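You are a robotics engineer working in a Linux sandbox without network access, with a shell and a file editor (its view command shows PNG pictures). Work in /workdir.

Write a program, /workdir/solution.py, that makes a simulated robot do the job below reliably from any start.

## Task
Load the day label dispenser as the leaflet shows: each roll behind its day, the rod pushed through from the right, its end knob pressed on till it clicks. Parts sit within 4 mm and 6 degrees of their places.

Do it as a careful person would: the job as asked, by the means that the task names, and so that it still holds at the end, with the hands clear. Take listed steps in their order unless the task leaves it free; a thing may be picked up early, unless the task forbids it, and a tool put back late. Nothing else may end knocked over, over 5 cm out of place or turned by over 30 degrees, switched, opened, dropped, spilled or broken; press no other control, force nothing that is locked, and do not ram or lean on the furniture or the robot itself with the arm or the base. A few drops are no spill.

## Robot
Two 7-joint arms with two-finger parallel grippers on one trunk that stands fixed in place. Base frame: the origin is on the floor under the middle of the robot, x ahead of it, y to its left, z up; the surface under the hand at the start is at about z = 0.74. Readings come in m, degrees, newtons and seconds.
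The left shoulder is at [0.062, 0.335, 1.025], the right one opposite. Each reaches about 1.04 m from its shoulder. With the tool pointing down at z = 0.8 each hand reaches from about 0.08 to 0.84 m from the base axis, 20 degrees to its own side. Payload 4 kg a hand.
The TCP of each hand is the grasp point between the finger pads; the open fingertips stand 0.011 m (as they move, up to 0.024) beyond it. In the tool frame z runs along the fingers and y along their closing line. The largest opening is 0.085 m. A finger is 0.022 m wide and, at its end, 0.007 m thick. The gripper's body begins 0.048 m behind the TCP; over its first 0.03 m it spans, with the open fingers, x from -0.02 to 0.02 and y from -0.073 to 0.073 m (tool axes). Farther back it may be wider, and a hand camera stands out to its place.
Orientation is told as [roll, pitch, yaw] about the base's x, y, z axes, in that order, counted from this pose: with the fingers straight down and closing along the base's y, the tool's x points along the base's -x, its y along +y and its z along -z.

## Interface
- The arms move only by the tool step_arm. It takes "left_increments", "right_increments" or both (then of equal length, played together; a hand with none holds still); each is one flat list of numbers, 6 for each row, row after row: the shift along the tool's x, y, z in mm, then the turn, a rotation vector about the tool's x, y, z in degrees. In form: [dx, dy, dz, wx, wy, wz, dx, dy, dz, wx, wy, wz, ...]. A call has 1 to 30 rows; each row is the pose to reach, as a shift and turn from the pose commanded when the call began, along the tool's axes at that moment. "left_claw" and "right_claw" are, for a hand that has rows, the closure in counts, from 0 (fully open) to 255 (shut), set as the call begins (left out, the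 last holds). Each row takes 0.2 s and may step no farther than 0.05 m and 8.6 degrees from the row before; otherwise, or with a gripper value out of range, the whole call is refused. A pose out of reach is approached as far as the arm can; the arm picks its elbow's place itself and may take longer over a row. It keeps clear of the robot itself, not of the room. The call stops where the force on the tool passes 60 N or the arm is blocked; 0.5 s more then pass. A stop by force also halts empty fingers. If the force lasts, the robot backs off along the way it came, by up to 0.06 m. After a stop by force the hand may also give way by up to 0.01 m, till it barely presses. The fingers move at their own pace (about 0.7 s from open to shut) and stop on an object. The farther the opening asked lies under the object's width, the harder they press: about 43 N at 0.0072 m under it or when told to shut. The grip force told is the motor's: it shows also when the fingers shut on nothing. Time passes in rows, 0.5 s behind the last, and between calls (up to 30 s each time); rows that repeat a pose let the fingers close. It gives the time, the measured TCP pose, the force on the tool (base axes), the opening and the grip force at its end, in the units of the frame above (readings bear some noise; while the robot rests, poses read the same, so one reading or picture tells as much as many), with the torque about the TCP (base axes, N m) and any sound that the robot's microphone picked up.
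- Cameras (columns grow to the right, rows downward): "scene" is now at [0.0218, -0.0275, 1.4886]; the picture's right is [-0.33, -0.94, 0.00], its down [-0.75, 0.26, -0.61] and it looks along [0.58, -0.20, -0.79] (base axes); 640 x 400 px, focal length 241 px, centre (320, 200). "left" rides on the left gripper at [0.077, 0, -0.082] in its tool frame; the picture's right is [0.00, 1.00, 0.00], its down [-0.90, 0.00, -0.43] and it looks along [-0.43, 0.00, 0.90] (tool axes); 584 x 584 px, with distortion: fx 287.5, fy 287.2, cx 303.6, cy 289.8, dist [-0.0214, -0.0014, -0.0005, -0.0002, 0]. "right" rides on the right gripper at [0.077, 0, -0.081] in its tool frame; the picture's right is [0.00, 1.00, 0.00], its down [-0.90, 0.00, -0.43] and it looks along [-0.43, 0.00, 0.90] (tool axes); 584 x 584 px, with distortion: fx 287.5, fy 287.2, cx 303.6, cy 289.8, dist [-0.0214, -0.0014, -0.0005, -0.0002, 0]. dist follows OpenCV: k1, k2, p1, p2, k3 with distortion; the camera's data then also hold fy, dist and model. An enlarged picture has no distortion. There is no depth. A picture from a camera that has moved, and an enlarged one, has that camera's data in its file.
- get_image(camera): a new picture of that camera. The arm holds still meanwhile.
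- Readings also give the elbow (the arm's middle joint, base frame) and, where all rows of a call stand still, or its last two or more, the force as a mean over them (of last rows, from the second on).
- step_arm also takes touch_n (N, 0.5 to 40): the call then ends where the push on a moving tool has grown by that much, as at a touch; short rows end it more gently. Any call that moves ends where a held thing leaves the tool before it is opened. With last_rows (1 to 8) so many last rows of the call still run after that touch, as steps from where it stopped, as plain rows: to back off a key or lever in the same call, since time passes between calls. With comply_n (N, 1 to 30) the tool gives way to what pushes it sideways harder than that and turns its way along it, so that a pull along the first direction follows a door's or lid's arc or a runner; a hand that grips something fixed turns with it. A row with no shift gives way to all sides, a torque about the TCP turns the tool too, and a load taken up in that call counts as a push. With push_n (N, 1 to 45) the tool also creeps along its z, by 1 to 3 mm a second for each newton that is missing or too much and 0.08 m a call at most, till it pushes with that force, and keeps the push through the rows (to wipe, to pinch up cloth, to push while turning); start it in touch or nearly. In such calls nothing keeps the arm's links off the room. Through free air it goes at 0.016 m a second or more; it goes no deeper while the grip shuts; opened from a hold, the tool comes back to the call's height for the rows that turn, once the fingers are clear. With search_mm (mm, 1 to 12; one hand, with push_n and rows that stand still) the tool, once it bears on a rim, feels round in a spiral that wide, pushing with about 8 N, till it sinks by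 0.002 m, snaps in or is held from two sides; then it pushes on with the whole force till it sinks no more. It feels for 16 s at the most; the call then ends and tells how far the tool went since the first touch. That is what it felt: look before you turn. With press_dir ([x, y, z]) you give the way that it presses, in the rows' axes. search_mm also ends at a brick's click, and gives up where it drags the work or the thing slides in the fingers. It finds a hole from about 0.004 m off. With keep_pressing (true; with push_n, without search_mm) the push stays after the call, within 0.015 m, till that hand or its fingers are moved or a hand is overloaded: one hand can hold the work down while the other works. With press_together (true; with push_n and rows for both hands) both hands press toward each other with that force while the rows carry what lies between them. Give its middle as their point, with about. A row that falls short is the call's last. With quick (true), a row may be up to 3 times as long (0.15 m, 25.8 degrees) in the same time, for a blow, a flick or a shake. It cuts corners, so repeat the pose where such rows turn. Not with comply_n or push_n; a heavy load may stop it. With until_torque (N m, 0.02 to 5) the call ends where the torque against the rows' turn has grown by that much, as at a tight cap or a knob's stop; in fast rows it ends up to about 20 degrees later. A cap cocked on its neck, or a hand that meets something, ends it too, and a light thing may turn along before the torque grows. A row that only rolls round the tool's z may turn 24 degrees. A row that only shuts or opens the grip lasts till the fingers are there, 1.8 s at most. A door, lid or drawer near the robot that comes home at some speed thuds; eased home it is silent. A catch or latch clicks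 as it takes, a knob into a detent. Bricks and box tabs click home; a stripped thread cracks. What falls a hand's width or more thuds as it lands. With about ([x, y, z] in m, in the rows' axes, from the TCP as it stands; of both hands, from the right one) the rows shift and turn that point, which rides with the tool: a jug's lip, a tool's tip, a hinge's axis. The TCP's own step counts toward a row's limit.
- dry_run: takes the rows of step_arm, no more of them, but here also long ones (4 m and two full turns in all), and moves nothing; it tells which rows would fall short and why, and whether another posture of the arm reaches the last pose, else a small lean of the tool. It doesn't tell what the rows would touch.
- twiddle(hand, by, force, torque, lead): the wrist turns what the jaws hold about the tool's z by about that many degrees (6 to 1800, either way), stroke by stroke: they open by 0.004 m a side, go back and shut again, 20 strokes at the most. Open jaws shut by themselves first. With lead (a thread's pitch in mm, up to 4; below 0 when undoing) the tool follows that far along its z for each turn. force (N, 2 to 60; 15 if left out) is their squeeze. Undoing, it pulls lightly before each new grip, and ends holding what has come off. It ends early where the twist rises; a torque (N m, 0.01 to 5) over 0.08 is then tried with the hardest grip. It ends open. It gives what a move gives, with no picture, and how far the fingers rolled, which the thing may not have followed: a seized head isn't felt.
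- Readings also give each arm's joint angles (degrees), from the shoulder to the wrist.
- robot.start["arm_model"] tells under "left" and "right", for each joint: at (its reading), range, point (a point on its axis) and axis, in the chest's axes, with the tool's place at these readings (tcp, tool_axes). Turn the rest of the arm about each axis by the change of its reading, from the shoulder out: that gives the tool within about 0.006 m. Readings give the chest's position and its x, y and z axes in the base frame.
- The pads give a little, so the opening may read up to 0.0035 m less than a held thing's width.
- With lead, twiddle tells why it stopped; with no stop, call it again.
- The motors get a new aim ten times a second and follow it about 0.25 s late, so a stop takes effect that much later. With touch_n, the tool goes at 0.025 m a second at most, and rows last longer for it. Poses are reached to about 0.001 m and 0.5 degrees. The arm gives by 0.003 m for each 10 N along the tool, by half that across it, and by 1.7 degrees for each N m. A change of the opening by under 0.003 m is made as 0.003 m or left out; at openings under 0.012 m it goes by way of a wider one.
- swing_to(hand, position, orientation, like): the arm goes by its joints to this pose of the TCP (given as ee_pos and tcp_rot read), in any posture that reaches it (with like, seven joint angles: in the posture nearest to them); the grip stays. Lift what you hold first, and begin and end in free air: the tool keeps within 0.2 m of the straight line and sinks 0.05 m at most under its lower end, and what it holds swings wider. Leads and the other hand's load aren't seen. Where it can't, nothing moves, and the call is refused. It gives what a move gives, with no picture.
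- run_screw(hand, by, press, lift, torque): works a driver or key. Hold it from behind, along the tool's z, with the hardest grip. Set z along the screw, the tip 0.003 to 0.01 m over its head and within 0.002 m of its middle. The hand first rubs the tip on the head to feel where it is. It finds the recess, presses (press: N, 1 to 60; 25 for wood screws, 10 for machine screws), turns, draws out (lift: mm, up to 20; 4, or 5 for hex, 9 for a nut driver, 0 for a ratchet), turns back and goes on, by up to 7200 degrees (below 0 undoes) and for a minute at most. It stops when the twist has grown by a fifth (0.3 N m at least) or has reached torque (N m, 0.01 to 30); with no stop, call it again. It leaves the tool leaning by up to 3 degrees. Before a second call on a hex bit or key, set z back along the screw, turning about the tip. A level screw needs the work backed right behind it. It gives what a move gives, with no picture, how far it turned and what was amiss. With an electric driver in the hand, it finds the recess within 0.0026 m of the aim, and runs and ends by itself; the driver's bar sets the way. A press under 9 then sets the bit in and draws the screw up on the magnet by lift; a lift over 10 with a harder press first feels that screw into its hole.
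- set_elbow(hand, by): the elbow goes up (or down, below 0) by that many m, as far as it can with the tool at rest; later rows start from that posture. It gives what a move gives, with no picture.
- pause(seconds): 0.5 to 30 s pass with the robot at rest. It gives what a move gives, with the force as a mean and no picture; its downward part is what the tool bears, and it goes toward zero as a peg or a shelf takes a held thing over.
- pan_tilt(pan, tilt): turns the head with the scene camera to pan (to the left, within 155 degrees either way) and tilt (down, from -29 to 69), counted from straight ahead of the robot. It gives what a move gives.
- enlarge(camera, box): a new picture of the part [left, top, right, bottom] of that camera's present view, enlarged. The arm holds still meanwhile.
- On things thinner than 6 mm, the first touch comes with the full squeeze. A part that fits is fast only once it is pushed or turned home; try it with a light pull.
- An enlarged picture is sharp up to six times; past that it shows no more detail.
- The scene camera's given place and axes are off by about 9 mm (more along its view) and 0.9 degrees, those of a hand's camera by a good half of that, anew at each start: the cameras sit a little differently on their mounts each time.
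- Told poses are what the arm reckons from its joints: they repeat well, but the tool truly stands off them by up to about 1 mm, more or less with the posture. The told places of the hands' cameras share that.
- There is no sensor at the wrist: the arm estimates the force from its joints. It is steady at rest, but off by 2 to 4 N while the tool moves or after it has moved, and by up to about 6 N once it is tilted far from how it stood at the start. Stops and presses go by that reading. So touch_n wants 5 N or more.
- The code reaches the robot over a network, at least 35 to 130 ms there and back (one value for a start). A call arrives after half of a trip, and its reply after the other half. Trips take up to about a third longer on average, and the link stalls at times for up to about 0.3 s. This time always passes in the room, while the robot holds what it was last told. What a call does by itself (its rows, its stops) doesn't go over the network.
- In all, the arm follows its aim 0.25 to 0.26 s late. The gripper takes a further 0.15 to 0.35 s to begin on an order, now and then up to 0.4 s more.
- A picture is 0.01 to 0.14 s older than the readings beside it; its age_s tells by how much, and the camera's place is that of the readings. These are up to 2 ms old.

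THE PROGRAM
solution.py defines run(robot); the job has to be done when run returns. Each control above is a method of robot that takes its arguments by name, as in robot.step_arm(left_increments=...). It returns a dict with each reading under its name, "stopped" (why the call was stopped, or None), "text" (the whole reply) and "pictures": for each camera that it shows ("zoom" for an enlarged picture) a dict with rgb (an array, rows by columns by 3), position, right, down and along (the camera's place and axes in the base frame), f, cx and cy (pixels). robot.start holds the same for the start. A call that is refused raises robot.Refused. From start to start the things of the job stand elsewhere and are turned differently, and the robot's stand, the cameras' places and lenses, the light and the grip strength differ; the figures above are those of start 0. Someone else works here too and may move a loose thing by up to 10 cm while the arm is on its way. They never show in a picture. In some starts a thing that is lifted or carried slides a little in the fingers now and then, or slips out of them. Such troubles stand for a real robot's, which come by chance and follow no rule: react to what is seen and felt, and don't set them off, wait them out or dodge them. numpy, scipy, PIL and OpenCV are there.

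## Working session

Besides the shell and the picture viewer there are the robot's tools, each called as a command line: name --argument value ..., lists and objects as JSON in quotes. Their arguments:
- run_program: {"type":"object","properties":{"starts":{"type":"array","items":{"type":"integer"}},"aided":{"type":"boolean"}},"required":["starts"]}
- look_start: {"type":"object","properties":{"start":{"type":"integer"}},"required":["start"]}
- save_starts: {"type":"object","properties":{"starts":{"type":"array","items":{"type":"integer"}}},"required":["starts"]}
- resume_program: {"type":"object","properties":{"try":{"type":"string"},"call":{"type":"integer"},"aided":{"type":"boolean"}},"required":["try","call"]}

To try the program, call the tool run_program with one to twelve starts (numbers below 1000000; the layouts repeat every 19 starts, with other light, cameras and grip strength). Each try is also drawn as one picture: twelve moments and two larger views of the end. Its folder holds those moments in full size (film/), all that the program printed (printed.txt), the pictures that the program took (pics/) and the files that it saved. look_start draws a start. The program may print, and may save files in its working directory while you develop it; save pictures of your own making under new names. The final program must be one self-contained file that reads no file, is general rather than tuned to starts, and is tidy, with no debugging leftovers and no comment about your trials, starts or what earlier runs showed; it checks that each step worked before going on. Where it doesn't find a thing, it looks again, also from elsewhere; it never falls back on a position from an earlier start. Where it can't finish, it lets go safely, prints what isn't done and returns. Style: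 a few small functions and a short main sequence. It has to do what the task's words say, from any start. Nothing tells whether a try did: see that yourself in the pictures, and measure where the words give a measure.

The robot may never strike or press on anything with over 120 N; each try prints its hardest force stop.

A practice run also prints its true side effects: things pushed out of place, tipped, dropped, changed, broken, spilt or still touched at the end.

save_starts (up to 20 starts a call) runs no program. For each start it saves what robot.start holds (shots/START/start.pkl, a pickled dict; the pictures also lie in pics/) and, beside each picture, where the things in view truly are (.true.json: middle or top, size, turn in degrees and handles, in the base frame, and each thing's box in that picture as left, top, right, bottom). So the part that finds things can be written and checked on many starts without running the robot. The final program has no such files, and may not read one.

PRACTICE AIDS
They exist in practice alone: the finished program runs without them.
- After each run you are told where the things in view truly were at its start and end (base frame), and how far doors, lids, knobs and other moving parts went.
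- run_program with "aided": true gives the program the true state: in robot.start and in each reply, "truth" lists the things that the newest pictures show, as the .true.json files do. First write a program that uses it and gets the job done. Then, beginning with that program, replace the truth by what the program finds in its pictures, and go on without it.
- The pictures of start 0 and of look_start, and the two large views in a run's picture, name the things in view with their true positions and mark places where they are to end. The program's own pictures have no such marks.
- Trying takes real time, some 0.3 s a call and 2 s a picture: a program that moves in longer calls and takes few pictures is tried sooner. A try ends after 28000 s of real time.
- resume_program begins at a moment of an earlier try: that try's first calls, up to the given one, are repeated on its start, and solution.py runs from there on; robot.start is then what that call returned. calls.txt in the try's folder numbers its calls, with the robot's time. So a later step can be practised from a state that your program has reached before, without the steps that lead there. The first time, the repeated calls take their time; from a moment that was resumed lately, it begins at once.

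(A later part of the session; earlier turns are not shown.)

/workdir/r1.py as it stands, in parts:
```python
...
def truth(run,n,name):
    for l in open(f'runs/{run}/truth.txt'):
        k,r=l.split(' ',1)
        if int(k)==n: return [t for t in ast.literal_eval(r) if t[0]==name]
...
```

run_program --starts '[16,27,10,3,6,18,14,8]' --aided true

```text
start 16: the program ran to its end; ended at 661 s after 422 calls; force stops 0; side effects: none; picture: runs/035_start16/film.png
truly, at the start (base frame, m): label dispenser middle [0.668, 0.119, 0.768], turned -65.0 degrees; roll divider middle [0.426, -0.046, 0.786], turned -87.0 degrees; roll divider middle [0.428, -0.088, 0.786], turned -87.0 degrees; roll divider middle [0.43, -0.13, 0.786], turned -87.0 degrees; roll divider middle [0.432, -0.172, 0.786], turned -87.0 degrees; roll divider middle [0.434, -0.214, 0.786], turned -87.0 degrees; roll divider middle [0.436, -0.256, 0.786], turned -87.0 degrees; monday label roll middle [0.5, 0.22, 0.773], turned -88.0 degrees; tuesday label roll middle [0.515, 0.053, 0.773], turned -88.0 degrees; wednesday label roll middle [0.485, 0.388, 0.773], turned -88.0 degrees; thursday label roll middle [0.51, 0.109, 0.773], turned -88.0 degrees; friday label roll middle [0.49, 0.332, 0.773], turned -88.0 degrees; saturday label roll middle [0.505, 0.164, 0.773], turned -88.0 degrees; sunday label roll middle [0.495, 0.276, 0.773], turned -88.0 degrees; dispenser rod middle [0.693, -0.201, 0.767], turned 165.0 degrees; end knob middle [0.698, 0.349, 0.76], turned -32.0 degrees
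truly, at the end (base frame, m): label dispenser middle [0.668, 0.119, 0.768], turned -65.0 degrees; roll divider middle [0.71, 0.053, 0.788], turned -65.0 degrees; roll divider middle [0.644, 0.194, 0.788], turned -65.0 degrees; roll divider middle [0.658, 0.165, 0.788], turned -65.0 degrees; roll divider middle [0.671, 0.137, 0.788], turned -64.0 degrees; roll divider middle [0.684, 0.109, 0.788], turned -65.0 degrees; roll divider middle [0.697, 0.081, 0.788], turned -65.0 degrees; monday label roll middle [0.637, 0.207, 0.776], turned -155.0 degrees; tuesday label roll middle [0.65, 0.18, 0.776], turned -155.0 degrees; wednesday label roll middle [0.663, 0.151, 0.776], turned 25.0 degrees; thursday label roll middle [0.676, 0.122, 0.776], turned -155.0 degrees; friday label roll middle [0.69, 0.094, 0.776], turned 25.0 degrees; saturday label roll middle [0.703, 0.067, 0.776], turned 25.0 degrees; sunday label roll middle [0.717, 0.039, 0.776], turned 25.0 degrees; dispenser rod middle [0.679, 0.117, 0.777], turned -155.0 degrees; end knob middle [0.622, 0.239, 0.777], turned 25.0 degrees

start 27: the program ran to its end; ended at 1010 s after 561 calls; force stops 0; side effects: none; picture: runs/035_start27/film.png
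truly, at the start (base frame, m): label dispenser middle [0.714, -0.016, 0.768], turned -82.0 degrees; roll divider middle [0.544, -0.28, 0.786], turned -60.0 degrees; roll divider middle [0.565, -0.316, 0.786], turned -60.0 degrees; roll divider middle [0.586, -0.353, 0.786], turned -60.0 degrees; roll divider middle [0.608, -0.389, 0.786], turned -60.0 degrees; roll divider middle [0.629, -0.425, 0.786], turned -60.0 degrees; roll divider middle [0.65, -0.461, 0.786], turned -60.0 degrees; monday label roll middle [0.534, 0.096, 0.773], turned -86.0 degrees; tuesday label roll middle [0.523, -0.072, 0.773], turned -86.0 degrees; wednesday label roll middle [0.544, 0.263, 0.773], turned -88.0 degrees; thursday label roll middle [0.526, -0.016, 0.773], turned -88.0 degrees; friday label roll middle [0.541, 0.208, 0.773], turned -86.0 degrees; saturday label roll middle [0.53, 0.04, 0.773], turned -86.0 degrees; sunday label roll middle [0.537, 0.152, 0.773], turned -90.0 degrees; dispenser rod middle [0.751, -0.361, 0.767], turned 173.0 degrees; end knob middle [0.799, 0.205, 0.76], turned 17.0 degrees
truly, at the end (base frame, m): label dispenser middle [0.7, -0.007, 0.768], turned -77.0 degrees; roll divider middle [0.727, -0.08, 0.788], turned -77.0 degrees; roll divider middle [0.694, 0.071, 0.788], turned -77.0 degrees; roll divider middle [0.699, 0.041, 0.788], turned -77.0 degrees; roll divider middle [0.705, 0.01, 0.788], turned -77.0 degrees; roll divider middle [0.712, -0.02, 0.788], turned -77.0 degrees; roll divider middle [0.719, -0.05, 0.788], turned -78.0 degrees; monday label roll middle [0.691, 0.086, 0.776], turned -167.0 degrees; tuesday label roll middle [0.698, 0.056, 0.776], turned -167.0 degrees; wednesday label roll middle [0.705, 0.026, 0.776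], turned 13.0 degrees; thursday label roll middle [0.711, -0.003, 0.776], turned -167.0 degrees; friday label roll middle [0.718, -0.034, 0.776], turned -167.0 degrees; saturday label roll middle [0.725, -0.065, 0.776], turned -167.0 degrees; sunday label roll middle [0.731, -0.095, 0.776], turned -167.0 degrees; dispenser rod middle [0.758, -0.362, 0.767], turned -6.0 degrees; end knob middle [0.799, 0.205, 0.76], turned 17.0 degrees
Stopped: the rod doesn't go into its place. Not in place: rod, knob.

start 10: the program ran to its end; ended at 671 s after 406 calls; force stops 0; side effects: none; picture: runs/035_start10/film.png
truly, at the start (base frame, m): label dispenser middle [0.605, 0.03, 0.768], turned -88.0 degrees; roll divider middle [0.603, -0.193, 0.786], turned -94.0 degrees; roll divider middle [0.6, -0.235, 0.786], turned -94.0 degrees; roll divider middle [0.597, -0.277, 0.786], turned -94.0 degrees; roll divider middle [0.595, -0.319, 0.786], turned -94.0 degrees; roll divider middle [0.592, -0.361, 0.786], turned -94.0 degrees; roll divider middle [0.589, -0.403, 0.786], turned -94.0 degrees; monday label roll middle [0.452, 0.141, 0.773], turned -86.0 degrees; tuesday label roll middle [0.479, -0.024, 0.773], turned -86.0 degrees; wednesday label roll middle [0.426, 0.307, 0.773], turned -86.0 degrees; thursday label roll middle [0.47, 0.031, 0.773], turned -86.0 degrees; friday label roll middle [0.434, 0.252, 0.773], turned -86.0 degrees; saturday label roll middle [0.461, 0.086, 0.773], turned -86.0 degrees; sunday label roll middle [0.443, 0.197, 0.773], turned -86.0 degrees; dispenser rod middle [0.69, -0.316, 0.767], turned 180.0 degrees; end knob middle [0.571, 0.254, 0.76], turned -26.0 degrees
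truly, at the end (base frame, m): label dispenser middle [0.603, 0.036, 0.768], turned -88.0 degrees; roll divider middle [0.61, 0.115, 0.788], turned -88.0 degrees; roll divider middle [0.611, 0.083, 0.788], turned -88.0 degrees; roll divider middle [0.612, 0.053, 0.788], turned -88.0 degrees; roll divider middle [0.616, -0.04, 0.788], turned -87.0 degrees; monday label roll middle [0.609, 0.129, 0.775], turned 180.0 degrees; tuesday label roll middle [0.61, 0.099, 0.776], turned -177.0 degrees; wednesday label roll middle [0.611, 0.067, 0.776], turned 2.0 degrees; thursday label roll middle [0.614, 0.036, 0.776], turned -178.0 degrees; friday label roll middle [0.615, 0.005, 0.776], turned -178.0 degrees; saturday label roll middle [0.616, -0.026, 0.776], turned -178.0 degrees; sunday label roll middle [0.618, -0.057, 0.776], turned -178.0 degrees; dispenser rod middle [0.613, 0.031, 0.777], turned -178.0 degrees; end knob middle [0.608, 0.165, 0.777], turned 2.0 degrees; divider stand middle [0.596, -0.298, 0.751], turned -94.0 degrees; knob rest middle [0.57, 0.255, 0.745], turned -116.0 degrees

start 3: the program ran to its end; ended at 679 s after 421 calls; force stops 0; side effects: none; picture: runs/035_start3/film.png
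truly, at the start (base frame, m): label dispenser middle [0.61, 0.026, 0.768], turned -92.0 degrees; roll divider middle [0.515, -0.191, 0.786], turned -96.0 degrees; roll divider middle [0.511, -0.232, 0.786], turned -96.0 degrees; roll divider middle [0.506, -0.274, 0.786], turned -96.0 degrees; roll divider middle [0.502, -0.316, 0.786], turned -96.0 degrees; roll divider middle [0.498, -0.358, 0.786], turned -96.0 degrees; roll divider middle [0.494, -0.4, 0.786], turned -96.0 degrees; monday label roll middle [0.419, 0.07, 0.773], turned -86.0 degrees; tuesday label roll middle [0.444, -0.096, 0.773], turned -86.0 degrees; wednesday label roll middle [0.394, 0.236, 0.773], turned -86.0 degrees; thursday label roll middle [0.436, -0.041, 0.773], turned -86.0 degrees; friday label roll middle [0.402, 0.181, 0.773], turned -86.0 degrees; saturday label roll middle [0.427, 0.014, 0.773], turned -86.0 degrees; sunday label roll middle [0.411, 0.125, 0.773], turned -86.0 degrees; dispenser rod middle [0.638, -0.277, 0.767], turned -171.0 degrees; end knob middle [0.537, 0.19, 0.76], turned -10.0 degrees
truly, at the end (base frame, m): label dispenser middle [0.608, 0.033, 0.768], turned -98.0 degrees; roll divider middle [0.628, 0.109, 0.788], turned -98.0 degrees; roll divider middle [0.623, 0.078, 0.788], turned -97.0 degrees; roll divider middle [0.62, 0.047, 0.788], turned -98.0 degrees; roll divider middle [0.615, 0.016, 0.788], turned -98.0 degrees; roll divider middle [0.607, -0.045, 0.788], turned -98.0 degrees; roll divider middle [0.612, -0.014, 0.788], turned -98.0 degrees; monday label roll middle [0.629, 0.124, 0.776], turned -8.0 degrees; tuesday label roll middle [0.624, 0.094, 0.776], turned -8.0 degrees; wednesday label roll middle [0.621, 0.062, 0.776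], turned -8.0 degrees; thursday label roll middle [0.617, 0.033, 0.776], turned -8.0 degrees; friday label roll middle [0.612, 0.001, 0.776], turned -9.0 degrees; saturday label roll middle [0.61, -0.03, 0.776], turned 171.0 degrees; sunday label roll middle [0.605, -0.06, 0.776], turned -8.0 degrees; dispenser rod middle [0.616, 0.026, 0.777], turned 172.0 degrees; end knob middle [0.635, 0.159, 0.777], turned -8.0 degrees

start 6: the program ran to its end; ended at 608 s after 400 calls; force stops 0; side effects: none; picture: runs/035_start6/film.png
truly, at the start (base frame, m): label dispenser middle [0.544, 0.115, 0.768], turned -98.0 degrees; roll divider middle [0.421, -0.147, 0.786], turned -62.0 degrees; roll divider middle [0.441, -0.184, 0.786], turned -62.0 degrees; roll divider middle [0.461, -0.221, 0.786], turned -62.0 degrees; roll divider middle [0.481, -0.258, 0.786], turned -62.0 degrees; roll divider middle [0.501, -0.295, 0.786], turned -62.0 degrees; roll divider middle [0.521, -0.332, 0.786], turned -62.0 degrees; monday label roll middle [0.405, 0.253, 0.773], turned 0.0 degrees; tuesday label roll middle [0.389, 0.086, 0.773], turned 0.0 degrees; wednesday label roll middle [0.42, 0.421, 0.773], turned 0.0 degrees; thursday label roll middle [0.394, 0.142, 0.773], turned 0.0 degrees; friday label roll middle [0.415, 0.365, 0.773], turned 0.0 degrees; saturday label roll middle [0.4, 0.198, 0.773], turned 0.0 degrees; sunday label roll middle [0.41, 0.309, 0.773], turned 0.0 degrees; dispenser rod middle [0.694, -0.117, 0.767], turned -171.0 degrees; end knob middle [0.564, 0.305, 0.76], turned 3.0 degrees
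truly, at the end (base frame, m): label dispenser middle [0.545, 0.117, 0.768], turned -98.0 degrees; roll divider middle [0.565, 0.193, 0.788], turned -97.0 degrees; roll divider middle [0.561, 0.162, 0.788], turned -98.0 degrees; roll divider middle [0.556, 0.131, 0.788], turned -98.0 degrees; roll divider middle [0.552, 0.101, 0.788], turned -98.0 degrees; roll divider middle [0.548, 0.07, 0.788], turned -98.0 degrees; roll divider middle [0.543, 0.04, 0.788], turned -98.0 degrees; monday label roll middle [0.565, 0.21, 0.776], turned -7.0 degrees; tuesday label roll middle [0.562, 0.178, 0.776], turned -7.0 degrees; wednesday label roll middle [0.56, 0.147, 0.776], turned 173.0 degrees; thursday label roll middle [0.554, 0.116, 0.775], turned 170.0 degrees; friday label roll middle [0.551, 0.086, 0.776], turned 171.0 degrees; saturday label roll middle [0.547, 0.054, 0.775], turned 170.0 degrees; sunday label roll middle [0.543, 0.024, 0.776], turned 172.0 degrees; dispenser rod middle [0.553, 0.11, 0.777], turned 172.0 degrees; end knob middle [0.571, 0.243, 0.777], turned -8.0 degrees

start 18: the program ran to its end; ended at 666 s after 410 calls; force stops 0; side effects: none; picture: runs/035_start18/film.png
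truly, at the start (base frame, m): label dispenser middle [0.615, -0.024, 0.768], turned 96.0 degrees; roll divider middle [0.537, -0.199, 0.786], turned -92.0 degrees; roll divider middle [0.535, -0.241, 0.786], turned -92.0 degrees; roll divider middle [0.534, -0.283, 0.786], turned -92.0 degrees; roll divider middle [0.532, -0.325, 0.786], turned -92.0 degrees; roll divider middle [0.53, -0.367, 0.786], turned -92.0 degrees; roll divider middle [0.529, -0.409, 0.786], turned -92.0 degrees; monday label roll middle [0.446, 0.147, 0.773], turned -86.0 degrees; tuesday label roll middle [0.461, -0.02, 0.773], turned -86.0 degrees; wednesday label roll middle [0.431, 0.315, 0.773], turned -86.0 degrees; thursday label roll middle [0.456, 0.036, 0.773], turned -86.0 degrees; friday label roll middle [0.436, 0.259, 0.773], turned -86.0 degrees; saturday label roll middle [0.451, 0.091, 0.773], turned -86.0 degrees; sunday label roll middle [0.441, 0.203, 0.773], turned -86.0 degrees; dispenser rod middle [0.757, -0.285, 0.767], turned 170.0 degrees; end knob middle [0.747, 0.258, 0.76], turned -30.0 degrees
truly, at the end (base frame, m): label dispenser middle [0.594, -0.02, 0.768], turned -85.0 degrees; roll divider middle [0.597, 0.058, 0.788], turned -85.0 degrees; roll divider middle [0.599, 0.027, 0.788], turned -84.0 degrees; roll divider middle [0.603, -0.003, 0.788], turned -85.0 degrees; roll divider middle [0.605, -0.034, 0.788], turned -85.0 degrees; roll divider middle [0.608, -0.065, 0.788], turned -85.0 degrees; roll divider middle [0.61, -0.096, 0.788], turned -85.0 degrees; monday label roll middle [0.595, 0.074, 0.776], turned 6.0 degrees; tuesday label roll middle [0.596, 0.043, 0.776], turned 5.0 degrees; wednesday label roll middle [0.601, 0.011, 0.776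], turned 6.0 degrees; thursday label roll middle [0.605, -0.018, 0.776], turned -175.0 degrees; friday label roll middle [0.608, -0.049, 0.776], turned -175.0 degrees; saturday label roll middle [0.611, -0.08, 0.776], turned -174.0 degrees; sunday label roll middle [0.613, -0.11, 0.776], turned -176.0 degrees; dispenser rod middle [0.605, -0.025, 0.777], turned -175.0 degrees; end knob middle [0.592, 0.109, 0.777], turned 5.0 degrees

start 14: the program ran to its end; ended at 640 s after 398 calls; force stops 0; side effects: none; picture: runs/035_start14/film.png
truly, at the start (base frame, m): label dispenser middle [0.683, 0.002, 0.768], turned -93.0 degrees; roll divider middle [0.503, -0.115, 0.786], turned -93.0 degrees; roll divider middle [0.501, -0.157, 0.786], turned -93.0 degrees; roll divider middle [0.499, -0.199, 0.786], turned -93.0 degrees; roll divider middle [0.497, -0.24, 0.786], turned -93.0 degrees; roll divider middle [0.495, -0.282, 0.786], turned -93.0 degrees; roll divider middle [0.493, -0.324, 0.786], turned -93.0 degrees; monday label roll middle [0.504, 0.217, 0.773], turned -89.0 degrees; tuesday label roll middle [0.515, 0.049, 0.773], turned -89.0 degrees; wednesday label roll middle [0.493, 0.384, 0.773], turned -90.0 degrees; thursday label roll middle [0.511, 0.105, 0.773], turned -90.0 degrees; friday label roll middle [0.496, 0.328, 0.773], turned -89.0 degrees; saturday label roll middle [0.508, 0.161, 0.773], turned -89.0 degrees; sunday label roll middle [0.5, 0.273, 0.773], turned -90.0 degrees; dispenser rod middle [0.723, -0.268, 0.767], turned 176.0 degrees; end knob middle [0.767, 0.171, 0.76], turned 19.0 degrees
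truly, at the end (base frame, m): label dispenser middle [0.682, 0.006, 0.768], turned -92.0 degrees; roll divider middle [0.693, 0.083, 0.788], turned -92.0 degrees; roll divider middle [0.693, 0.052, 0.788], turned -92.0 degrees; roll divider middle [0.692, 0.022, 0.788], turned -92.0 degrees; roll divider middle [0.69, -0.01, 0.788], turned -92.0 degrees; roll divider middle [0.689, -0.041, 0.788], turned -92.0 degrees; roll divider middle [0.688, -0.072, 0.788], turned -92.0 degrees; monday label roll middle [0.693, 0.098, 0.776], turned -2.0 degrees; tuesday label roll middle [0.692, 0.067, 0.776], turned -2.0 degrees; wednesday label roll middle [0.69, 0.036, 0.776], turned -2.0 degrees; thursday label roll middle [0.691, 0.005, 0.776], turned -2.0 degrees; friday label roll middle [0.692, -0.025, 0.776], turned -2.0 degrees; saturday label roll middle [0.689, -0.056, 0.776], turned -2.0 degrees; sunday label roll middle [0.69, -0.086, 0.776], turned -2.0 degrees; dispenser rod middle [0.691, 0.0, 0.777], turned 178.0 degrees; end knob middle [0.696, 0.134, 0.777], turned -2.0 degrees

start 8: the program ran to its end; ended at 1263 s after 740 calls; force stops 0; side effects: none; picture: runs/035_start8/film.png
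truly, at the start (base frame, m): label dispenser middle [0.714, -0.016, 0.768], turned -82.0 degrees; roll divider middle [0.544, -0.28, 0.786], turned -60.0 degrees; roll divider middle [0.565, -0.316, 0.786], turned -60.0 degrees; roll divider middle [0.586, -0.353, 0.786], turned -60.0 degrees; roll divider middle [0.608, -0.389, 0.786], turned -60.0 degrees; roll divider middle [0.629, -0.425, 0.786], turned -60.0 degrees; roll divider middle [0.65, -0.461, 0.786], turned -60.0 degrees; monday label roll middle [0.534, 0.096, 0.773], turned -86.0 degrees; tuesday label roll middle [0.523, -0.072, 0.773], turned -86.0 degrees; wednesday label roll middle [0.544, 0.263, 0.773], turned -88.0 degrees; thursday label roll middle [0.526, -0.016, 0.773], turned -88.0 degrees; friday label roll middle [0.541, 0.208, 0.773], turned -86.0 degrees; saturday label roll middle [0.53, 0.04, 0.773], turned -86.0 degrees; sunday label roll middle [0.537, 0.152, 0.773], turned -90.0 degrees; dispenser rod middle [0.751, -0.361, 0.767], turned 173.0 degrees; end knob middle [0.799, 0.205, 0.76], turned 17.0 degrees
truly, at the end (base frame, m): label dispenser middle [0.708, -0.01, 0.768], turned -78.0 degrees; roll divider middle [0.733, -0.084, 0.788], turned -78.0 degrees; roll divider middle [0.702, 0.068, 0.788], turned -78.0 degrees; roll divider middle [0.708, 0.038, 0.788], turned -78.0 degrees; roll divider middle [0.714, 0.008, 0.788], turned -78.0 degrees; roll divider middle [0.721, -0.023, 0.788], turned -78.0 degrees; roll divider middle [0.727, -0.053, 0.788], turned -78.0 degrees; monday label roll middle [0.697, 0.083, 0.775], turned -168.0 degrees; tuesday label roll middle [0.706, 0.053, 0.776], turned -168.0 degrees; wednesday label roll middle [0.713, 0.022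, 0.776], turned 12.0 degrees; thursday label roll middle [0.719, -0.007, 0.776], turned 12.0 degrees; friday label roll middle [0.724, -0.038, 0.776], turned -168.0 degrees; saturday label roll middle [0.731, -0.068, 0.776], turned -168.0 degrees; sunday label roll middle [0.737, -0.099, 0.776], turned 13.0 degrees; dispenser rod middle [0.749, -0.358, 0.761], turned -168.0 degrees; end knob middle [0.799, 0.205, 0.76], turned 17.0 degrees
Stopped: the rod doesn't go into its place. Not in place: rod, knob.
```

```bash
cd /workdir && cat lg.py pic.py; grep -n "rod\|align\|unwind\|STOP\|bush\|home" runs/035_start27/log.txt | cut -c1-230 | tail -70
```

```text
"compact log: python lg.py run lo hi"
import sys,re
run=sys.argv[1]; lo=int(sys.argv[2]) if len(sys.argv)>2 else 0; hi=int(sys.argv[3]) if len(sys.argv)>3 else 10**6
skip=sys.argv[4].split(',') if len(sys.argv)>4 else []
def short(m):
    x=float(m[0]); return (f'{x:.0f}' if abs(x)>=3 else f'{x:.1f}').replace('-0.0','0').replace('0.0','0')
for l in open(f'runs/{run}/log.txt'):
    n,k=l.split()[:2]
    if not lo<=int(n)<=hi or k in skip or k in('mount','hop','sight','strip','face'): continue
    if k=='spot' and float(re.search(r' (\d\.\d\d) ',l)[1])<.7: continue
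    l=re.sub(r'\[.*\]',lambda m:re.sub(r'-?\d+\.\d+',short,m[0]),l.rstrip())
    print(l.replace('divider','d').replace(' roll','').replace('; the commanded pose is now the measured one','')[:150])
import sys,glob,re
def pic(run,n):
    "file of the picture taken by call n"
    calls=[l.split() for l in open(f'runs/{run}/calls.txt') if l[0].isdigit()]
    shots=[int(c[0]) for c in calls if c[-1] in('enlarge','get_image')]
    files=[f for f in sorted(glob.glob(f'runs/{run}/pics/*.png'),key=lambda f:int(f.split('/')[-1].split('_')[0])) if '/000_' not in f]
    shots=shots[-len(files):]
    return files[max(i for i,s in enumerate(shots) if s<=n)]
if __name__=='__main__': print(*[pic(sys.argv[1],int(n)) for n in sys.argv[2:]])
5:46 spot rod 0.88 [738.2 -480.2 768.1 0.00 0.00 -7.3]
17:66 align [725.1 -14.8 739.6 0.00 0.00 8.0] [725.1 -14.8 739.6 0.00 0.00 17.0]
19:70 unwind right [25.8 76.8 9.4 2.4 -9.3 100.6 -92.5] [0.29 16.2 -44.9 0.30 -0.04 -14.9]
21:78 align [725.3 -14.5 739.5 0.00 0.00 8.0] [725.3 -14.5 739.5 0.00 0.00 17.0]
23:81 unwind right [26.0 76.8 18.2 2.3 -18.0 100.8 -92.6] [0.17 16.9 -43.8 0.20 -0.03 -14.7]
25:89 align [725.4 -14.9 739.5 0.00 0.00 8.0] [725.4 -14.9 739.5 0.00 0.00 17.0]
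27:92 unwind right [26.0 76.9 20.0 1.7 -19.7 101.2 -92.6] [0.50 16.5 -44.2 0.32 0.16 -14.7]
159:364 choose rod False [right 23 32.5] [738.2 -480.2 768.1 0.00 0.00 -7.3]
161:368 hover rod right 23 32.5 0.90 [737.7 -480.7 765.7 0.00 0.00 -6.6] [-0.43 -0.51 -2.4 0.00 0.00 0.73]
162:370 reach rod [-0.13 0.83 1.05 -0.01 -0.04 0.00]
166:379 held rod 0.83 22.8 [-0.76 0.11 -0.57 1.6 -0.00 0.00]
167:380 bush 1.00 [-0.38 0.00 0.35 0.00 0.00 -0.00]
168:384 rod [0 0] 238.2
169:387 rod [0 -1.30] 236.9
170:392 rod [0 1.30] 46.3
171:395 rod [-1.30 0] 43.5
172:398 rod [1.30 0] 42.7
173:401 rod [-1.30 -1.30] 42.2
174:405 rod [-1.30 1.30] 40.2
175:408 rod [1.30 -1.30] 38.5
176:411 rod [1.30 1.30] 38.4
177:412 TRUE rod off [-5.0 -0.66 2.5] at [728.0 -68.0 779.0] -170.0 90 23.2
178:414 rod [0 -2.6] 38.9
179:417 rod [2.6 0] 37.7
180:420 rod [0 2.6] 38.0
181:422 rod [-2.6 0] 39.9
182:433 spot rod 1.00 [739.4 -482.0 767.9 0.00 0.00 -5.5]
183:437 study rod 0.95 [739.3 -481.2 773.3 0.95 24.8 -5.5]
184:437 choose rod True [right 23 32.7] [739.3 -481.2 773.3 0.95 24.8 -5.5]
188:446 reach rod [-0.75 0.23 -0.00 0.13 -0.01 -0.15]
190:449 unwind right [-17.4 80.4 7.6 2.1 -37.5 94.6 -60.8] [-22.8 -11.1 -62.4 -0.03 0.69 1.7]
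191:461 spot rod 1.00 [745.1 -482.4 765.9 0.00 0.00 -6.4]
192:465 study rod 0.91 [744.8 -482.2 766.4 -0.58 -6.8 -6.4]
193:465 choose rod True [right 23 35.9] [744.8 -482.2 766.4 -0.58 -6.8 -6.4]
195:470 reach rod [0.38 -0.52 0.63 -0.06 -0.05 -0.11]
197:473 unwind right [-17.3 80.4 14.2 2.0 -44.1 94.5 -61.2] [-22.7 -11.5 -61.6 0.09 0.68 2.0]
198:484 spot rod 1.00 [745.2 -482.2 765.8 0.00 0.00 -6.4]
199:488 study rod 0.91 [744.8 -482.1 767.0 -1.7 -23.2 -6.3]
200:488 choose rod True [right 23 35.7] [744.8 -482.1 767.0 -1.7 -23.2 -6.3]
202:493 reach rod [0.00 0.28 0.33 -0.01 -0.07 0.21]
204:496 unwind right [-16.7 80.1 38.6 2.2 -68.4 95.2 -61.3] [-22.9 -11.3 -61.9 0.06 0.67 2.1]
205:500 unwind right [-15.9 78.7 55.6 2.0 -85.7 96.2 -61.5] [-117.0 -65.9 -10.7 3.7 -3.8 -20.9]
206:506 unwind right [-12.3 76.3 64.0 33.7 -84.2 97.7 -54.0] [0.03 33.4 275.5 17.1 -24.4 95.9]
207:511 spot rod 1.00 [745.3 -482.8 765.3 0.00 0.00 -6.4]
208:515 study rod 0.93 [745.4 -482.4 767.0 1.8 35.6 -6.3]
209:515 choose rod True [right 23 35.9] [745.4 -482.4 767.0 1.8 35.6 -6.3]
211:520 reach rod [0.09 -0.47 0.48 0.01 -0.04 0.04]
213:523 unwind right [-17.3 80.4 7.8 2.1 -37.7 94.3 -60.9] [-23.7 -11.2 -61.2 0.11 0.78 1.8]
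214:535 spot rod 0.86 [747.0 -482.5 766.9 0.00 0.00 -7.2]
215:536 spot rod 1.00 [747.8 -482.6 753.4 0.00 0.00 -6.2]
216:540 study rod 0.92 [747.1 -482.2 766.6 -0.69 -8.3 -6.1]
217:540 choose rod True [right 23 35.8] [747.1 -482.2 766.6 -0.69 -8.3 -6.1]
219:545 reach rod [0.02 0.70 0.54 0.07 0.30 -0.10]
221:548 unwind right [-17.2 80.1 14.4 2.5 -44.2 94.3 -60.6] [-22.1 -12.2 -62.2 0.15 0.53 1.8]
```

```bash
cd /workdir && grep -n "rod\|align\|unwind\|STOP\|bush\|home" runs/035_start8/log.txt | cut -c1-230 | tail -90
```

```text
161:369 reach rod [-0.23 -0.70 1.11 -0.28 -0.15 -0.15]
165:378 held rod 0.86 22.7 [0.75 -0.45 -0.36 -0.10 -0.00 -0.04]
166:379 bush 1.00 [0.54 0.00 0.28 0.00 0.00 0.00]
167:390 rod [0 0] 78.4
168:394 rod [0 -1.30] 68.7
169:398 rod [0 1.30] 19.7
170:401 rod [-1.30 0] 18.8
171:404 rod [1.30 0] 19.8
172:407 rod [-1.30 -1.30] 18.5
173:410 rod [-1.30 1.30] 18.9
174:413 rod [1.30 -1.30] 19.0
175:417 rod [1.30 1.30] 18.7
176:420 rod [0 -2.6] 17.7
177:423 rod [2.6 0] 18.0
178:426 rod [0 2.6] 18.1
179:429 rod [-2.6 0] 17.6
180:434 TRUE rod off [-0.66 -1.10 10.1] at [749.0 -361.0 777.0] -171.0 86 22.4
181:440 spot rod 0.98 [736.3 -480.3 769.3 0.00 0.00 -6.4]
182:444 study rod 0.95 [736.0 -480.3 772.0 0.96 20.8 -6.3]
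183:444 choose rod True [right 23 32.3] [736.0 -480.3 772.0 0.96 20.8 -6.3]
185:449 reach rod [-0.16 -0.35 0.72 0.01 -0.03 0.04]
189:458 held rod 0.88 22.7 [-0.25 1.39 -0.82 0.10 -0.01 0.20]
190:459 bush 1.00 [0.99 0.00 0.50 0.00 0.00 0.00]
191:464 rod [0 0] 77.9
192:472 rod [0 -1.30] 55.5
193:478 rod [0 1.30] 48.0
194:482 rod [-1.30 0] 46.5
195:492 rod [1.30 0] 28.6
196:496 rod [-1.30 -1.30] 17.5
197:499 rod [-1.30 1.30] 17.2
198:504 rod [1.30 -1.30] 16.5
199:508 rod [1.30 1.30] 16.5
200:512 rod [0 -2.6] 16.0
201:516 rod [2.6 0] 15.2
202:519 rod [0 2.6] 15.1
203:522 rod [-2.6 0] 15.1
204:533 spot rod 1.00 [736.1 -480.0 769.6 0.00 0.00 -5.7]
205:537 study rod 0.95 [735.5 -480.3 772.1 0.27 8.6 -5.7]
206:537 choose rod True [right 23 32.3] [735.5 -480.3 772.1 0.27 8.6 -5.7]
208:542 reach rod [0.10 0.43 0.44 -0.17 -0.10 0.09]
212:551 held rod 0.87 22.4 [-0.59 1.7 -1.7 1.35 -0.00 -0.19]
213:552 bush 1.00 [0.76 -0.00 0.42 0.00 0.00 -0.00]
214:557 rod [0 0] 77.3
215:562 rod [0 -1.30] 58.7
216:565 rod [0 1.30] 46.3
217:567 rod [-1.30 0] 54.6
218:574 rod [1.30 0] 27.3
219:578 rod [-1.30 -1.30] 22.1
220:582 rod [-1.30 1.30] 17.2
221:586 rod [1.30 -1.30] 15.8
222:590 rod [1.30 1.30] 15.7
223:594 rod [0 -2.6] 16.0
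224:597 rod [2.6 0] 15.3
225:600 rod [0 2.6] 16.1
226:603 rod [-2.6 0] 15.2
227:614 spot rod 0.89 [738.2 -479.9 765.6 0.00 0.00 -4.4]
228:618 study rod 0.92 [738.3 -479.6 750.8 4.1 20.1 -3.6]
229:618 choose rod True [right 23 55.4] [738.3 -479.6 750.8 4.1 20.1 -3.6]
231:623 reach rod [0.05 0.12 0.43 0.06 -0.05 0.12]
235:632 held rod 0.91 22.7 [-0.07 0.71 -1.30 -1.15 -0.00 -0.11]
236:633 bush 1.00 [1.44 0.00 0.55 0.00 0.00 0.00]
237:638 rod [0 0] 24.0
238:641 rod [0 -1.30] 23.7
239:644 rod [0 1.30] 23.7
240:647 rod [-1.30 0] 23.9
241:650 rod [1.30 0] 23.6
242:653 rod [-1.30 -1.30] 23.8
243:656 rod [-1.30 1.30] 23.6
244:659 rod [1.30 -1.30] 23.6
245:662 rod [1.30 1.30] 23.4
246:665 rod [0 -2.6] 23.1
247:668 rod [2.6 0] 23.2
248:671 rod [0 2.6] 23.0
249:674 rod [-2.6 0] 23.0
250:679 TRUE rod off [-0.43 -0.25 5.2] at [748.0 -359.0 760.0] -169.0 86 22.7
251:682 unwind right [-14.7 80.7 71.9 30.0 -95.9 102.3 -52.6] [4.4 21.8 290.9 20.6 -27.8 93.5]
252:687 spot rod 0.87 [738.9 -479.1 766.6 0.00 0.00 -4.1]
253:691 study rod 0.86 [739.6 -478.9 750.5 4.2 1.8 -4.0]
254:691 choose rod True [right 23 70.1] [739.6 -478.9 750.5 4.2 1.8 -4.0]
256:696 reach rod [-0.55 -0.11 0.47 0.08 -0.16 0.06]
258:699 unwind right [-18.0 80.0 11.0 2.2 -41.4 94.8 -60.7] [-24.2 -11.1 -62.8 0.22 0.37 1.43]
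259:710 spot rod 0.84 [739.3 -478.6 766.5 0.00 0.00 -4.2]
260:711 spot rod 0.19 [882.2 -190.6 766.9 0.00 0.00 -61.3]
261:712 spot rod 0.98 [739.6 -478.9 752.1 0.00 0.00 -4.2]
262:716 study rod 0.84 [739.5 -478.2 751.0 4.8 11.2 -3.7]
263:716 choose rod True [right 23 56.4] [739.5 -478.2 751.0 4.8 11.2 -3.7]
265:721 reach rod [-0.37 0.60 0.40 -0.16 -0.15 0.02]
267:724 unwind right [-17.0 79.6 41.4 3.2 -71.7 95.4 -60.1] [-24.1 -10.7 -62.2 0.17 0.20 1.39]
268:728 unwind right [-16.5 78.5 57.4 2.1 -87.9 96.5 -61.5] [-117.3 -75.6 -19.0 3.9 0.91 -19.0]
269:734 unwind right [-17.0 79.6 62.1 27.4 -87.7 100.2 -53.5] [352.5 72.5 174.2 28.6 -17.6 90.5]
```

```bash
cd /workdir && sed -n 1,40p runs/035_start27/log.txt | cut -c1-200; echo; sed -n 14,36p runs/035_start8/log.txt | cut -c1-200; ls runs | grep "start8$\|start27$"
```

```text
24 mount left [-6.2 2.9 -3.1 0.13 0.06 0.23 5.7 -2.8 0.24 0.06] 9 0.40
24 mount left [-6.3 2.9 -3.1 0.14 0.07 0.24 5.7 -2.8 0.23 0.04] 9 0.38
43 mount right [0.23 3.3 4.6 0.10 -0.15 0.50 0.95 -0.50 -0.70 -0.17] 9 0.58
43 mount right [0.24 3.3 4.6 0.11 -0.15 0.50 0.92 -0.50 -0.66 -0.17] 9 0.57
46 spot rod 0.88 [738.2 -480.2 768.1 0.00 0.00 -7.3]
49 dividers [[[545.7 -279.5] 0.55] [[566.2 -316.3] 0.82] [[587.7 -353.0] 0.87] [[609.3 -389.3] 1.00] [[630.3 -426.0] 0.88] [[651.7 -461.7] 0.65] [[650.6 -465.4] 0.33]]
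51 dividers [[[546.1 -281.5] 0.64] [[567.0 -316.6] 0.63] [[588.2 -353.2] 0.67] [[609.3 -388.5] 0.78] [[630.3 -425.4] 0.88] [[651.6 -461.9] 1.00] [[657.4 -464.4] 0.00]]
53 dividers [[[545.7 -279.8] 0.81] [[566.9 -316.5] 0.94] [[588.4 -353.0] 0.91] [[610.5 -389.5] 0.82] [[630.6 -425.1] 0.91] [[651.8 -461.9] 0.00] [[653.7 -465.9] 0.45]]
57 spot Monday roll 1.00 [533.7 95.5 773.4 0.00 0.00 -3.4]
58 spot Tuesday roll 0.95 [523.5 -72.5 773.2 0.00 0.00 -3.6]
59 spot Wednesday roll 0.90 [543.9 263.7 772.8 0.00 0.00 -3.4]
60 spot Thursday roll 0.99 [526.8 -16.6 772.9 0.00 0.00 -3.4]
61 spot Friday roll 0.99 [540.4 207.5 773.1 0.00 0.00 -3.4]
62 spot Saturday roll 1.00 [530.2 39.5 773.4 0.00 0.00 -3.4]
63 spot Sunday roll 1.00 [537.1 151.4 773.4 0.00 0.00 -3.5]
66 spot knob 0.96 [799.6 204.6 760.0 0.00 0.00 17.0]
66 align [725.1 -14.8 739.6 0.00 0.00 8.0] [725.1 -14.8 739.6 0.00 0.00 17.0]
69 sight right 1.00 [725.0 -14.5 739.5 0.00 0.00 8.0]
70 unwind right [25.8 76.8 9.4 2.4 -9.3 100.6 -92.5] [0.29 16.2 -44.9 0.30 -0.04 -14.9]
78 sight right 1.00 [725.3 -14.5 739.5 0.00 0.00 8.0]
78 align [725.3 -14.5 739.5 0.00 0.00 8.0] [725.3 -14.5 739.5 0.00 0.00 17.0]
80 sight right 1.00 [725.4 -14.5 739.6 0.00 0.00 8.0]
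81 unwind right [26.0 76.8 18.2 2.3 -18.0 100.8 -92.6] [0.17 16.9 -43.8 0.20 -0.03 -14.7]
89 sight right 1.00 [725.4 -14.9 739.5 0.00 0.00 8.0]
89 align [725.4 -14.9 739.5 0.00 0.00 8.0] [725.4 -14.9 739.5 0.00 0.00 17.0]
91 sight right 1.00 [725.5 -14.9 739.5 0.00 0.00 8.0]
92 unwind right [26.0 76.9 20.0 1.7 -19.7 101.2 -92.6] [0.50 16.5 -44.2 0.32 0.16 -14.7]
100 sight right 1.00 [725.3 -14.7 739.8 0.00 0.00 8.0]
100 choose divider 1 False [right 3 29.5] [566.2 -316.3 813.9 0.00 0.00 30.7]
102 sight right 1.00 [725.2 -14.7 739.8 0.00 0.00 8.0]
104 hover divider 1 right 3 29.5 1.00 [566.5 -316.8 813.6 0.00 0.00 30.1] [0.06 -0.57 -0.30 0.00 0.00 -0.59]
106 reach divider 1 [0.75 -0.08 0.04 0.06 0.00 0.18]
107 grip 2.8
110 strip 1.00 [0.26 0.20 0.39 0.00 0.00 -0.07]
111 held divider 1 0.98 2.8 [0.00 -0.31 0.00 -0.10 0.00 -0.00]
115 hop [0 0] -0.55
116 lower divider 1 0.05 [-0.21 -0.47 0.05 0.29 -0.00 -0.05]
120 check divider 1 0.97 [-0.24 0.52 -0.37 -0.21 0.00 -0.13]
120 choose divider 2 False [right 3 23.7] [587.7 -353.0 814.0 0.00 0.00 30.5]
122 sight right 1.00 [725.4 -14.6 739.5 0.00 0.00 8.0]

61 spot Sunday roll 0.99 [537.4 151.4 773.2 0.00 0.00 -3.7]
64 spot knob 0.96 [799.9 203.9 759.9 0.00 0.00 16.9]
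64 align [723.6 -14.7 738.5 0.00 0.00 8.0] [723.6 -14.7 738.5 0.00 0.00 17.0]
67 sight right 1.00 [723.6 -14.7 738.4 0.00 0.00 8.0]
68 unwind right [25.9 77.1 9.0 2.1 -8.5 100.4 -96.2] [0.59 13.7 -43.4 0.44 0.36 -11.3]
76 sight right 1.00 [723.5 -14.8 738.4 0.00 0.00 7.9]
76 align [723.5 -14.8 738.4 0.00 0.00 7.9] [723.5 -14.8 738.4 0.00 0.00 16.9]
78 sight right 1.00 [723.5 -14.7 738.4 0.00 0.00 8.0]
79 unwind right [25.9 77.0 20.4 1.9 -20.3 101.0 -96.0] [0.92 14.1 -44.1 0.29 -0.13 -11.2]
87 sight right 1.00 [723.4 -14.7 738.4 0.00 0.00 7.9]
87 align [723.4 -14.7 738.4 0.00 0.00 7.9] [723.4 -14.7 738.4 0.00 0.00 16.9]
89 sight right 1.00 [723.4 -14.9 738.3 0.00 0.00 7.9]
90 unwind right [25.9 76.8 18.1 2.3 -18.0 100.5 -96.0] [0.18 13.5 -44.1 0.39 -0.14 -11.3]
98 sight right 1.00 [723.2 -14.8 738.1 0.00 0.00 8.0]
98 choose divider 1 False [right 3 29.5] [564.9 -315.8 814.0 0.00 0.00 30.4]
100 sight right 1.00 [723.4 -14.8 738.2 0.00 0.00 8.0]
102 hover divider 1 right 3 29.5 1.00 [564.9 -316.2 812.2 0.00 0.00 30.2] [-0.23 -0.41 -1.7 0.00 0.00 -0.27]
104 reach divider 1 [-0.03 0.03 0.59 0.07 0.00 -0.33]
105 grip 2.8
108 strip 1.00 [0.07 0.24 0.41 0.00 0.00 0.01]
109 held divider 1 0.93 2.8 [-0.30 -0.40 0.00 -0.10 0.00 -0.00]
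114 hop [0 0] -0.38
116 lower divider 1 0.52 [0.42 0.01 0.52 -0.00 0.10 -0.06]
010_start8
028_start8
034_start27
035_start27
035_start8
```

View /workdir/runs/035_start8/film.png

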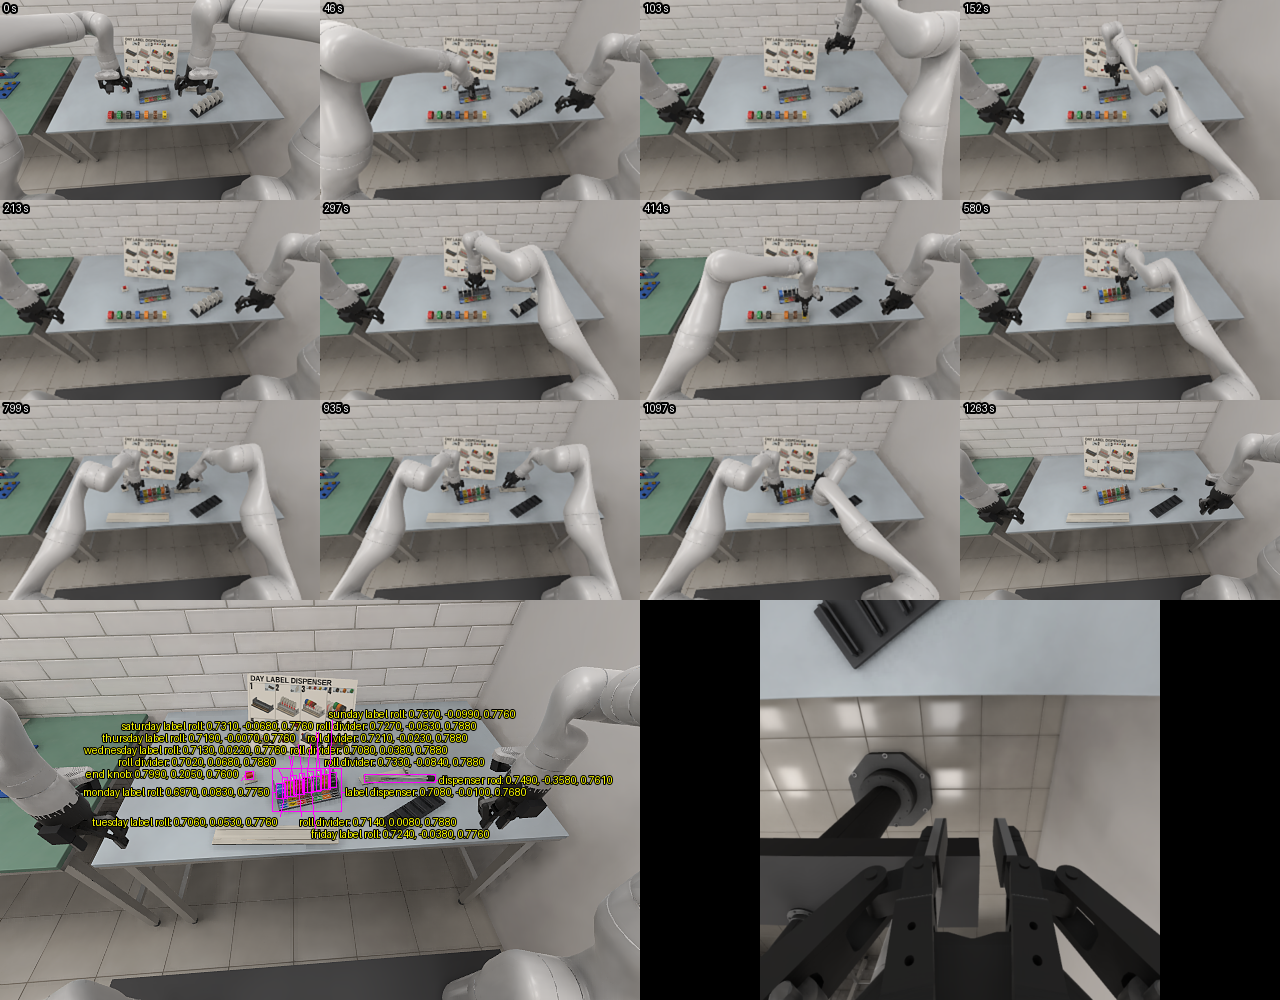

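```bash
cd /workdir && cat > tr.py <<'EOF'
"python tr.py run lo hi name..."
import sys,ast
run,lo,hi=sys.argv[1],int(sys.argv[2]),int(sys.argv[3])
last=None
for l in open(f'runs/{run}/truth.txt'):
    n,r=l.split(' ',1)
    if lo<=int(n)<=hi:
        o=[(t[0],t[1],t[2],t[3]) for t in ast.literal_eval(r) if any(k in t[0] for k in sys.argv[4:])]
        if o!=last: print(n,o)
        last=o
EOF
python tr.py 035_start8 340 470 dispenser; sed -n 156,168p runs/035_start8/log.txt; grep -n "align\|rod" runs/028_start8/log.txt | cut -c1-170; sed -n 366,395p runs/035_start8/calls.txt
```

```text
343 [('label dispenser', [0.714, -0.016, 0.768], -82.0, 0), ('dispenser rod', [0.751, -0.361, 0.767], 173.0, 90)]
377 [('label dispenser', [0.714, -0.016, 0.768], -82.0, 0), ('dispenser rod', [0.787, -0.286, 0.788], -173.0, 90)]
439 [('label dispenser', [0.713, -0.015, 0.768], -81.0, 0), ('dispenser rod', [0.75, -0.361, 0.774], 174.0, 90)]
457 [('label dispenser', [0.713, -0.015, 0.768], -81.0, 0), ('dispenser rod', [0.788, -0.283, 0.788], -171.0, 90)]
359 lower Sunday roll -0.42 [-0.18 -0.44 12.5 -0.02 -3.1 -0.20]
363 check Sunday roll 0.96 [0.60 -0.18 0.00 1.9 0.00 -0.05]
363 choose rod False [right 23 32.5] [736.1 -479.5 765.6 0.00 0.00 -6.7]
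365 sight right 1.00 [723.3 -14.6 738.5 0.00 0.00 8.0]
367 hover rod right 23 32.5 0.89 [736.8 -478.4 765.1 0.00 0.00 -6.7] [0.59 1.13 -0.55 0.00 0.00 0.02]
369 reach rod [-0.23 -0.70 1.11 -0.28 -0.15 -0.15]
370 grip 22.7
375 reach dispenser [0.05 -0.22 -0.17 -0.10 0.30 0.08]
376 grip 73.8
378 held rod 0.86 22.7 [0.75 -0.45 -0.36 -0.10 -0.00 -0.04]
379 bush 1.00 [0.54 0.00 0.28 0.00 0.00 0.00]
390 rod [0 0] 78.4
394 rod [0 -1.30] 68.7
5:46 spot rod 0.91 [736.7 -479.7 765.2 0.00 0.00 -6.6]
16:65 align [723.5 -14.7 738.3 0.00 0.00 8.1] [723.5 -14.7 738.3 0.00 0.00 -0.94]
21:77 align [723.8 -15.6 738.0 -0.30 0.01 3.4] [723.8 -15.6 738.0 -0.30 0.00 -0.58]
26:88 align [723.9 -16.0 738.2 -0.50 -0.36 2.0] [723.9 -16.0 738.2 -0.49 -0.37 -1.03]
200:408 choose rod False [right 23 32.5] [736.7 -479.7 765.2 0.00 0.00 -6.6]
202:412 hover rod right 23 32.5 0.91 [736.8 -478.1 764.4 0.00 0.00 -6.6] [-0.04 1.6 -0.85 0.00 0.00 0.01]
203:414 reach rod [-0.33 0.59 0.44 0.07 -0.03 0.17]
207:422 held rod 0.87 22.7 [-0.26 -0.34 0.55 -0.16 -0.00 -0.22]
209:427 rod [0 0] -0.59
210:431 MOUNTED rod 23
216:444 reach rod [-0.06 0.30 0.13 -0.14 -0.10 -0.09]
366 625.3 s step_arm
367 625.3 s enlarge
368 626.7 s step_arm
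369 628.7 s step_arm
370 630.6 s step_arm
371 631.7 s step_arm
372 633.9 s step_arm
373 637.7 s step_arm
374 638.5 s step_arm
375 640.7 s step_arm
376 642.5 s step_arm
377 642.6 s enlarge
378 642.7 s enlarge
379 643.2 s enlarge
380 644.8 s step_arm
381 648.2 s step_arm
382 654.1 s step_arm
383 655.3 s step_arm
384 656.8 s step_arm
385 658.2 s step_arm
386 659.8 s step_arm
387 661.2 s step_arm
388 662.7 s step_arm
389 664.7 s step_arm
390 666.0 s step_arm
391 667.1 s step_arm
392 668.5 s step_arm
393 670.2 s step_arm
394 671.5 s step_arm
395 672.7 s step_arm
```

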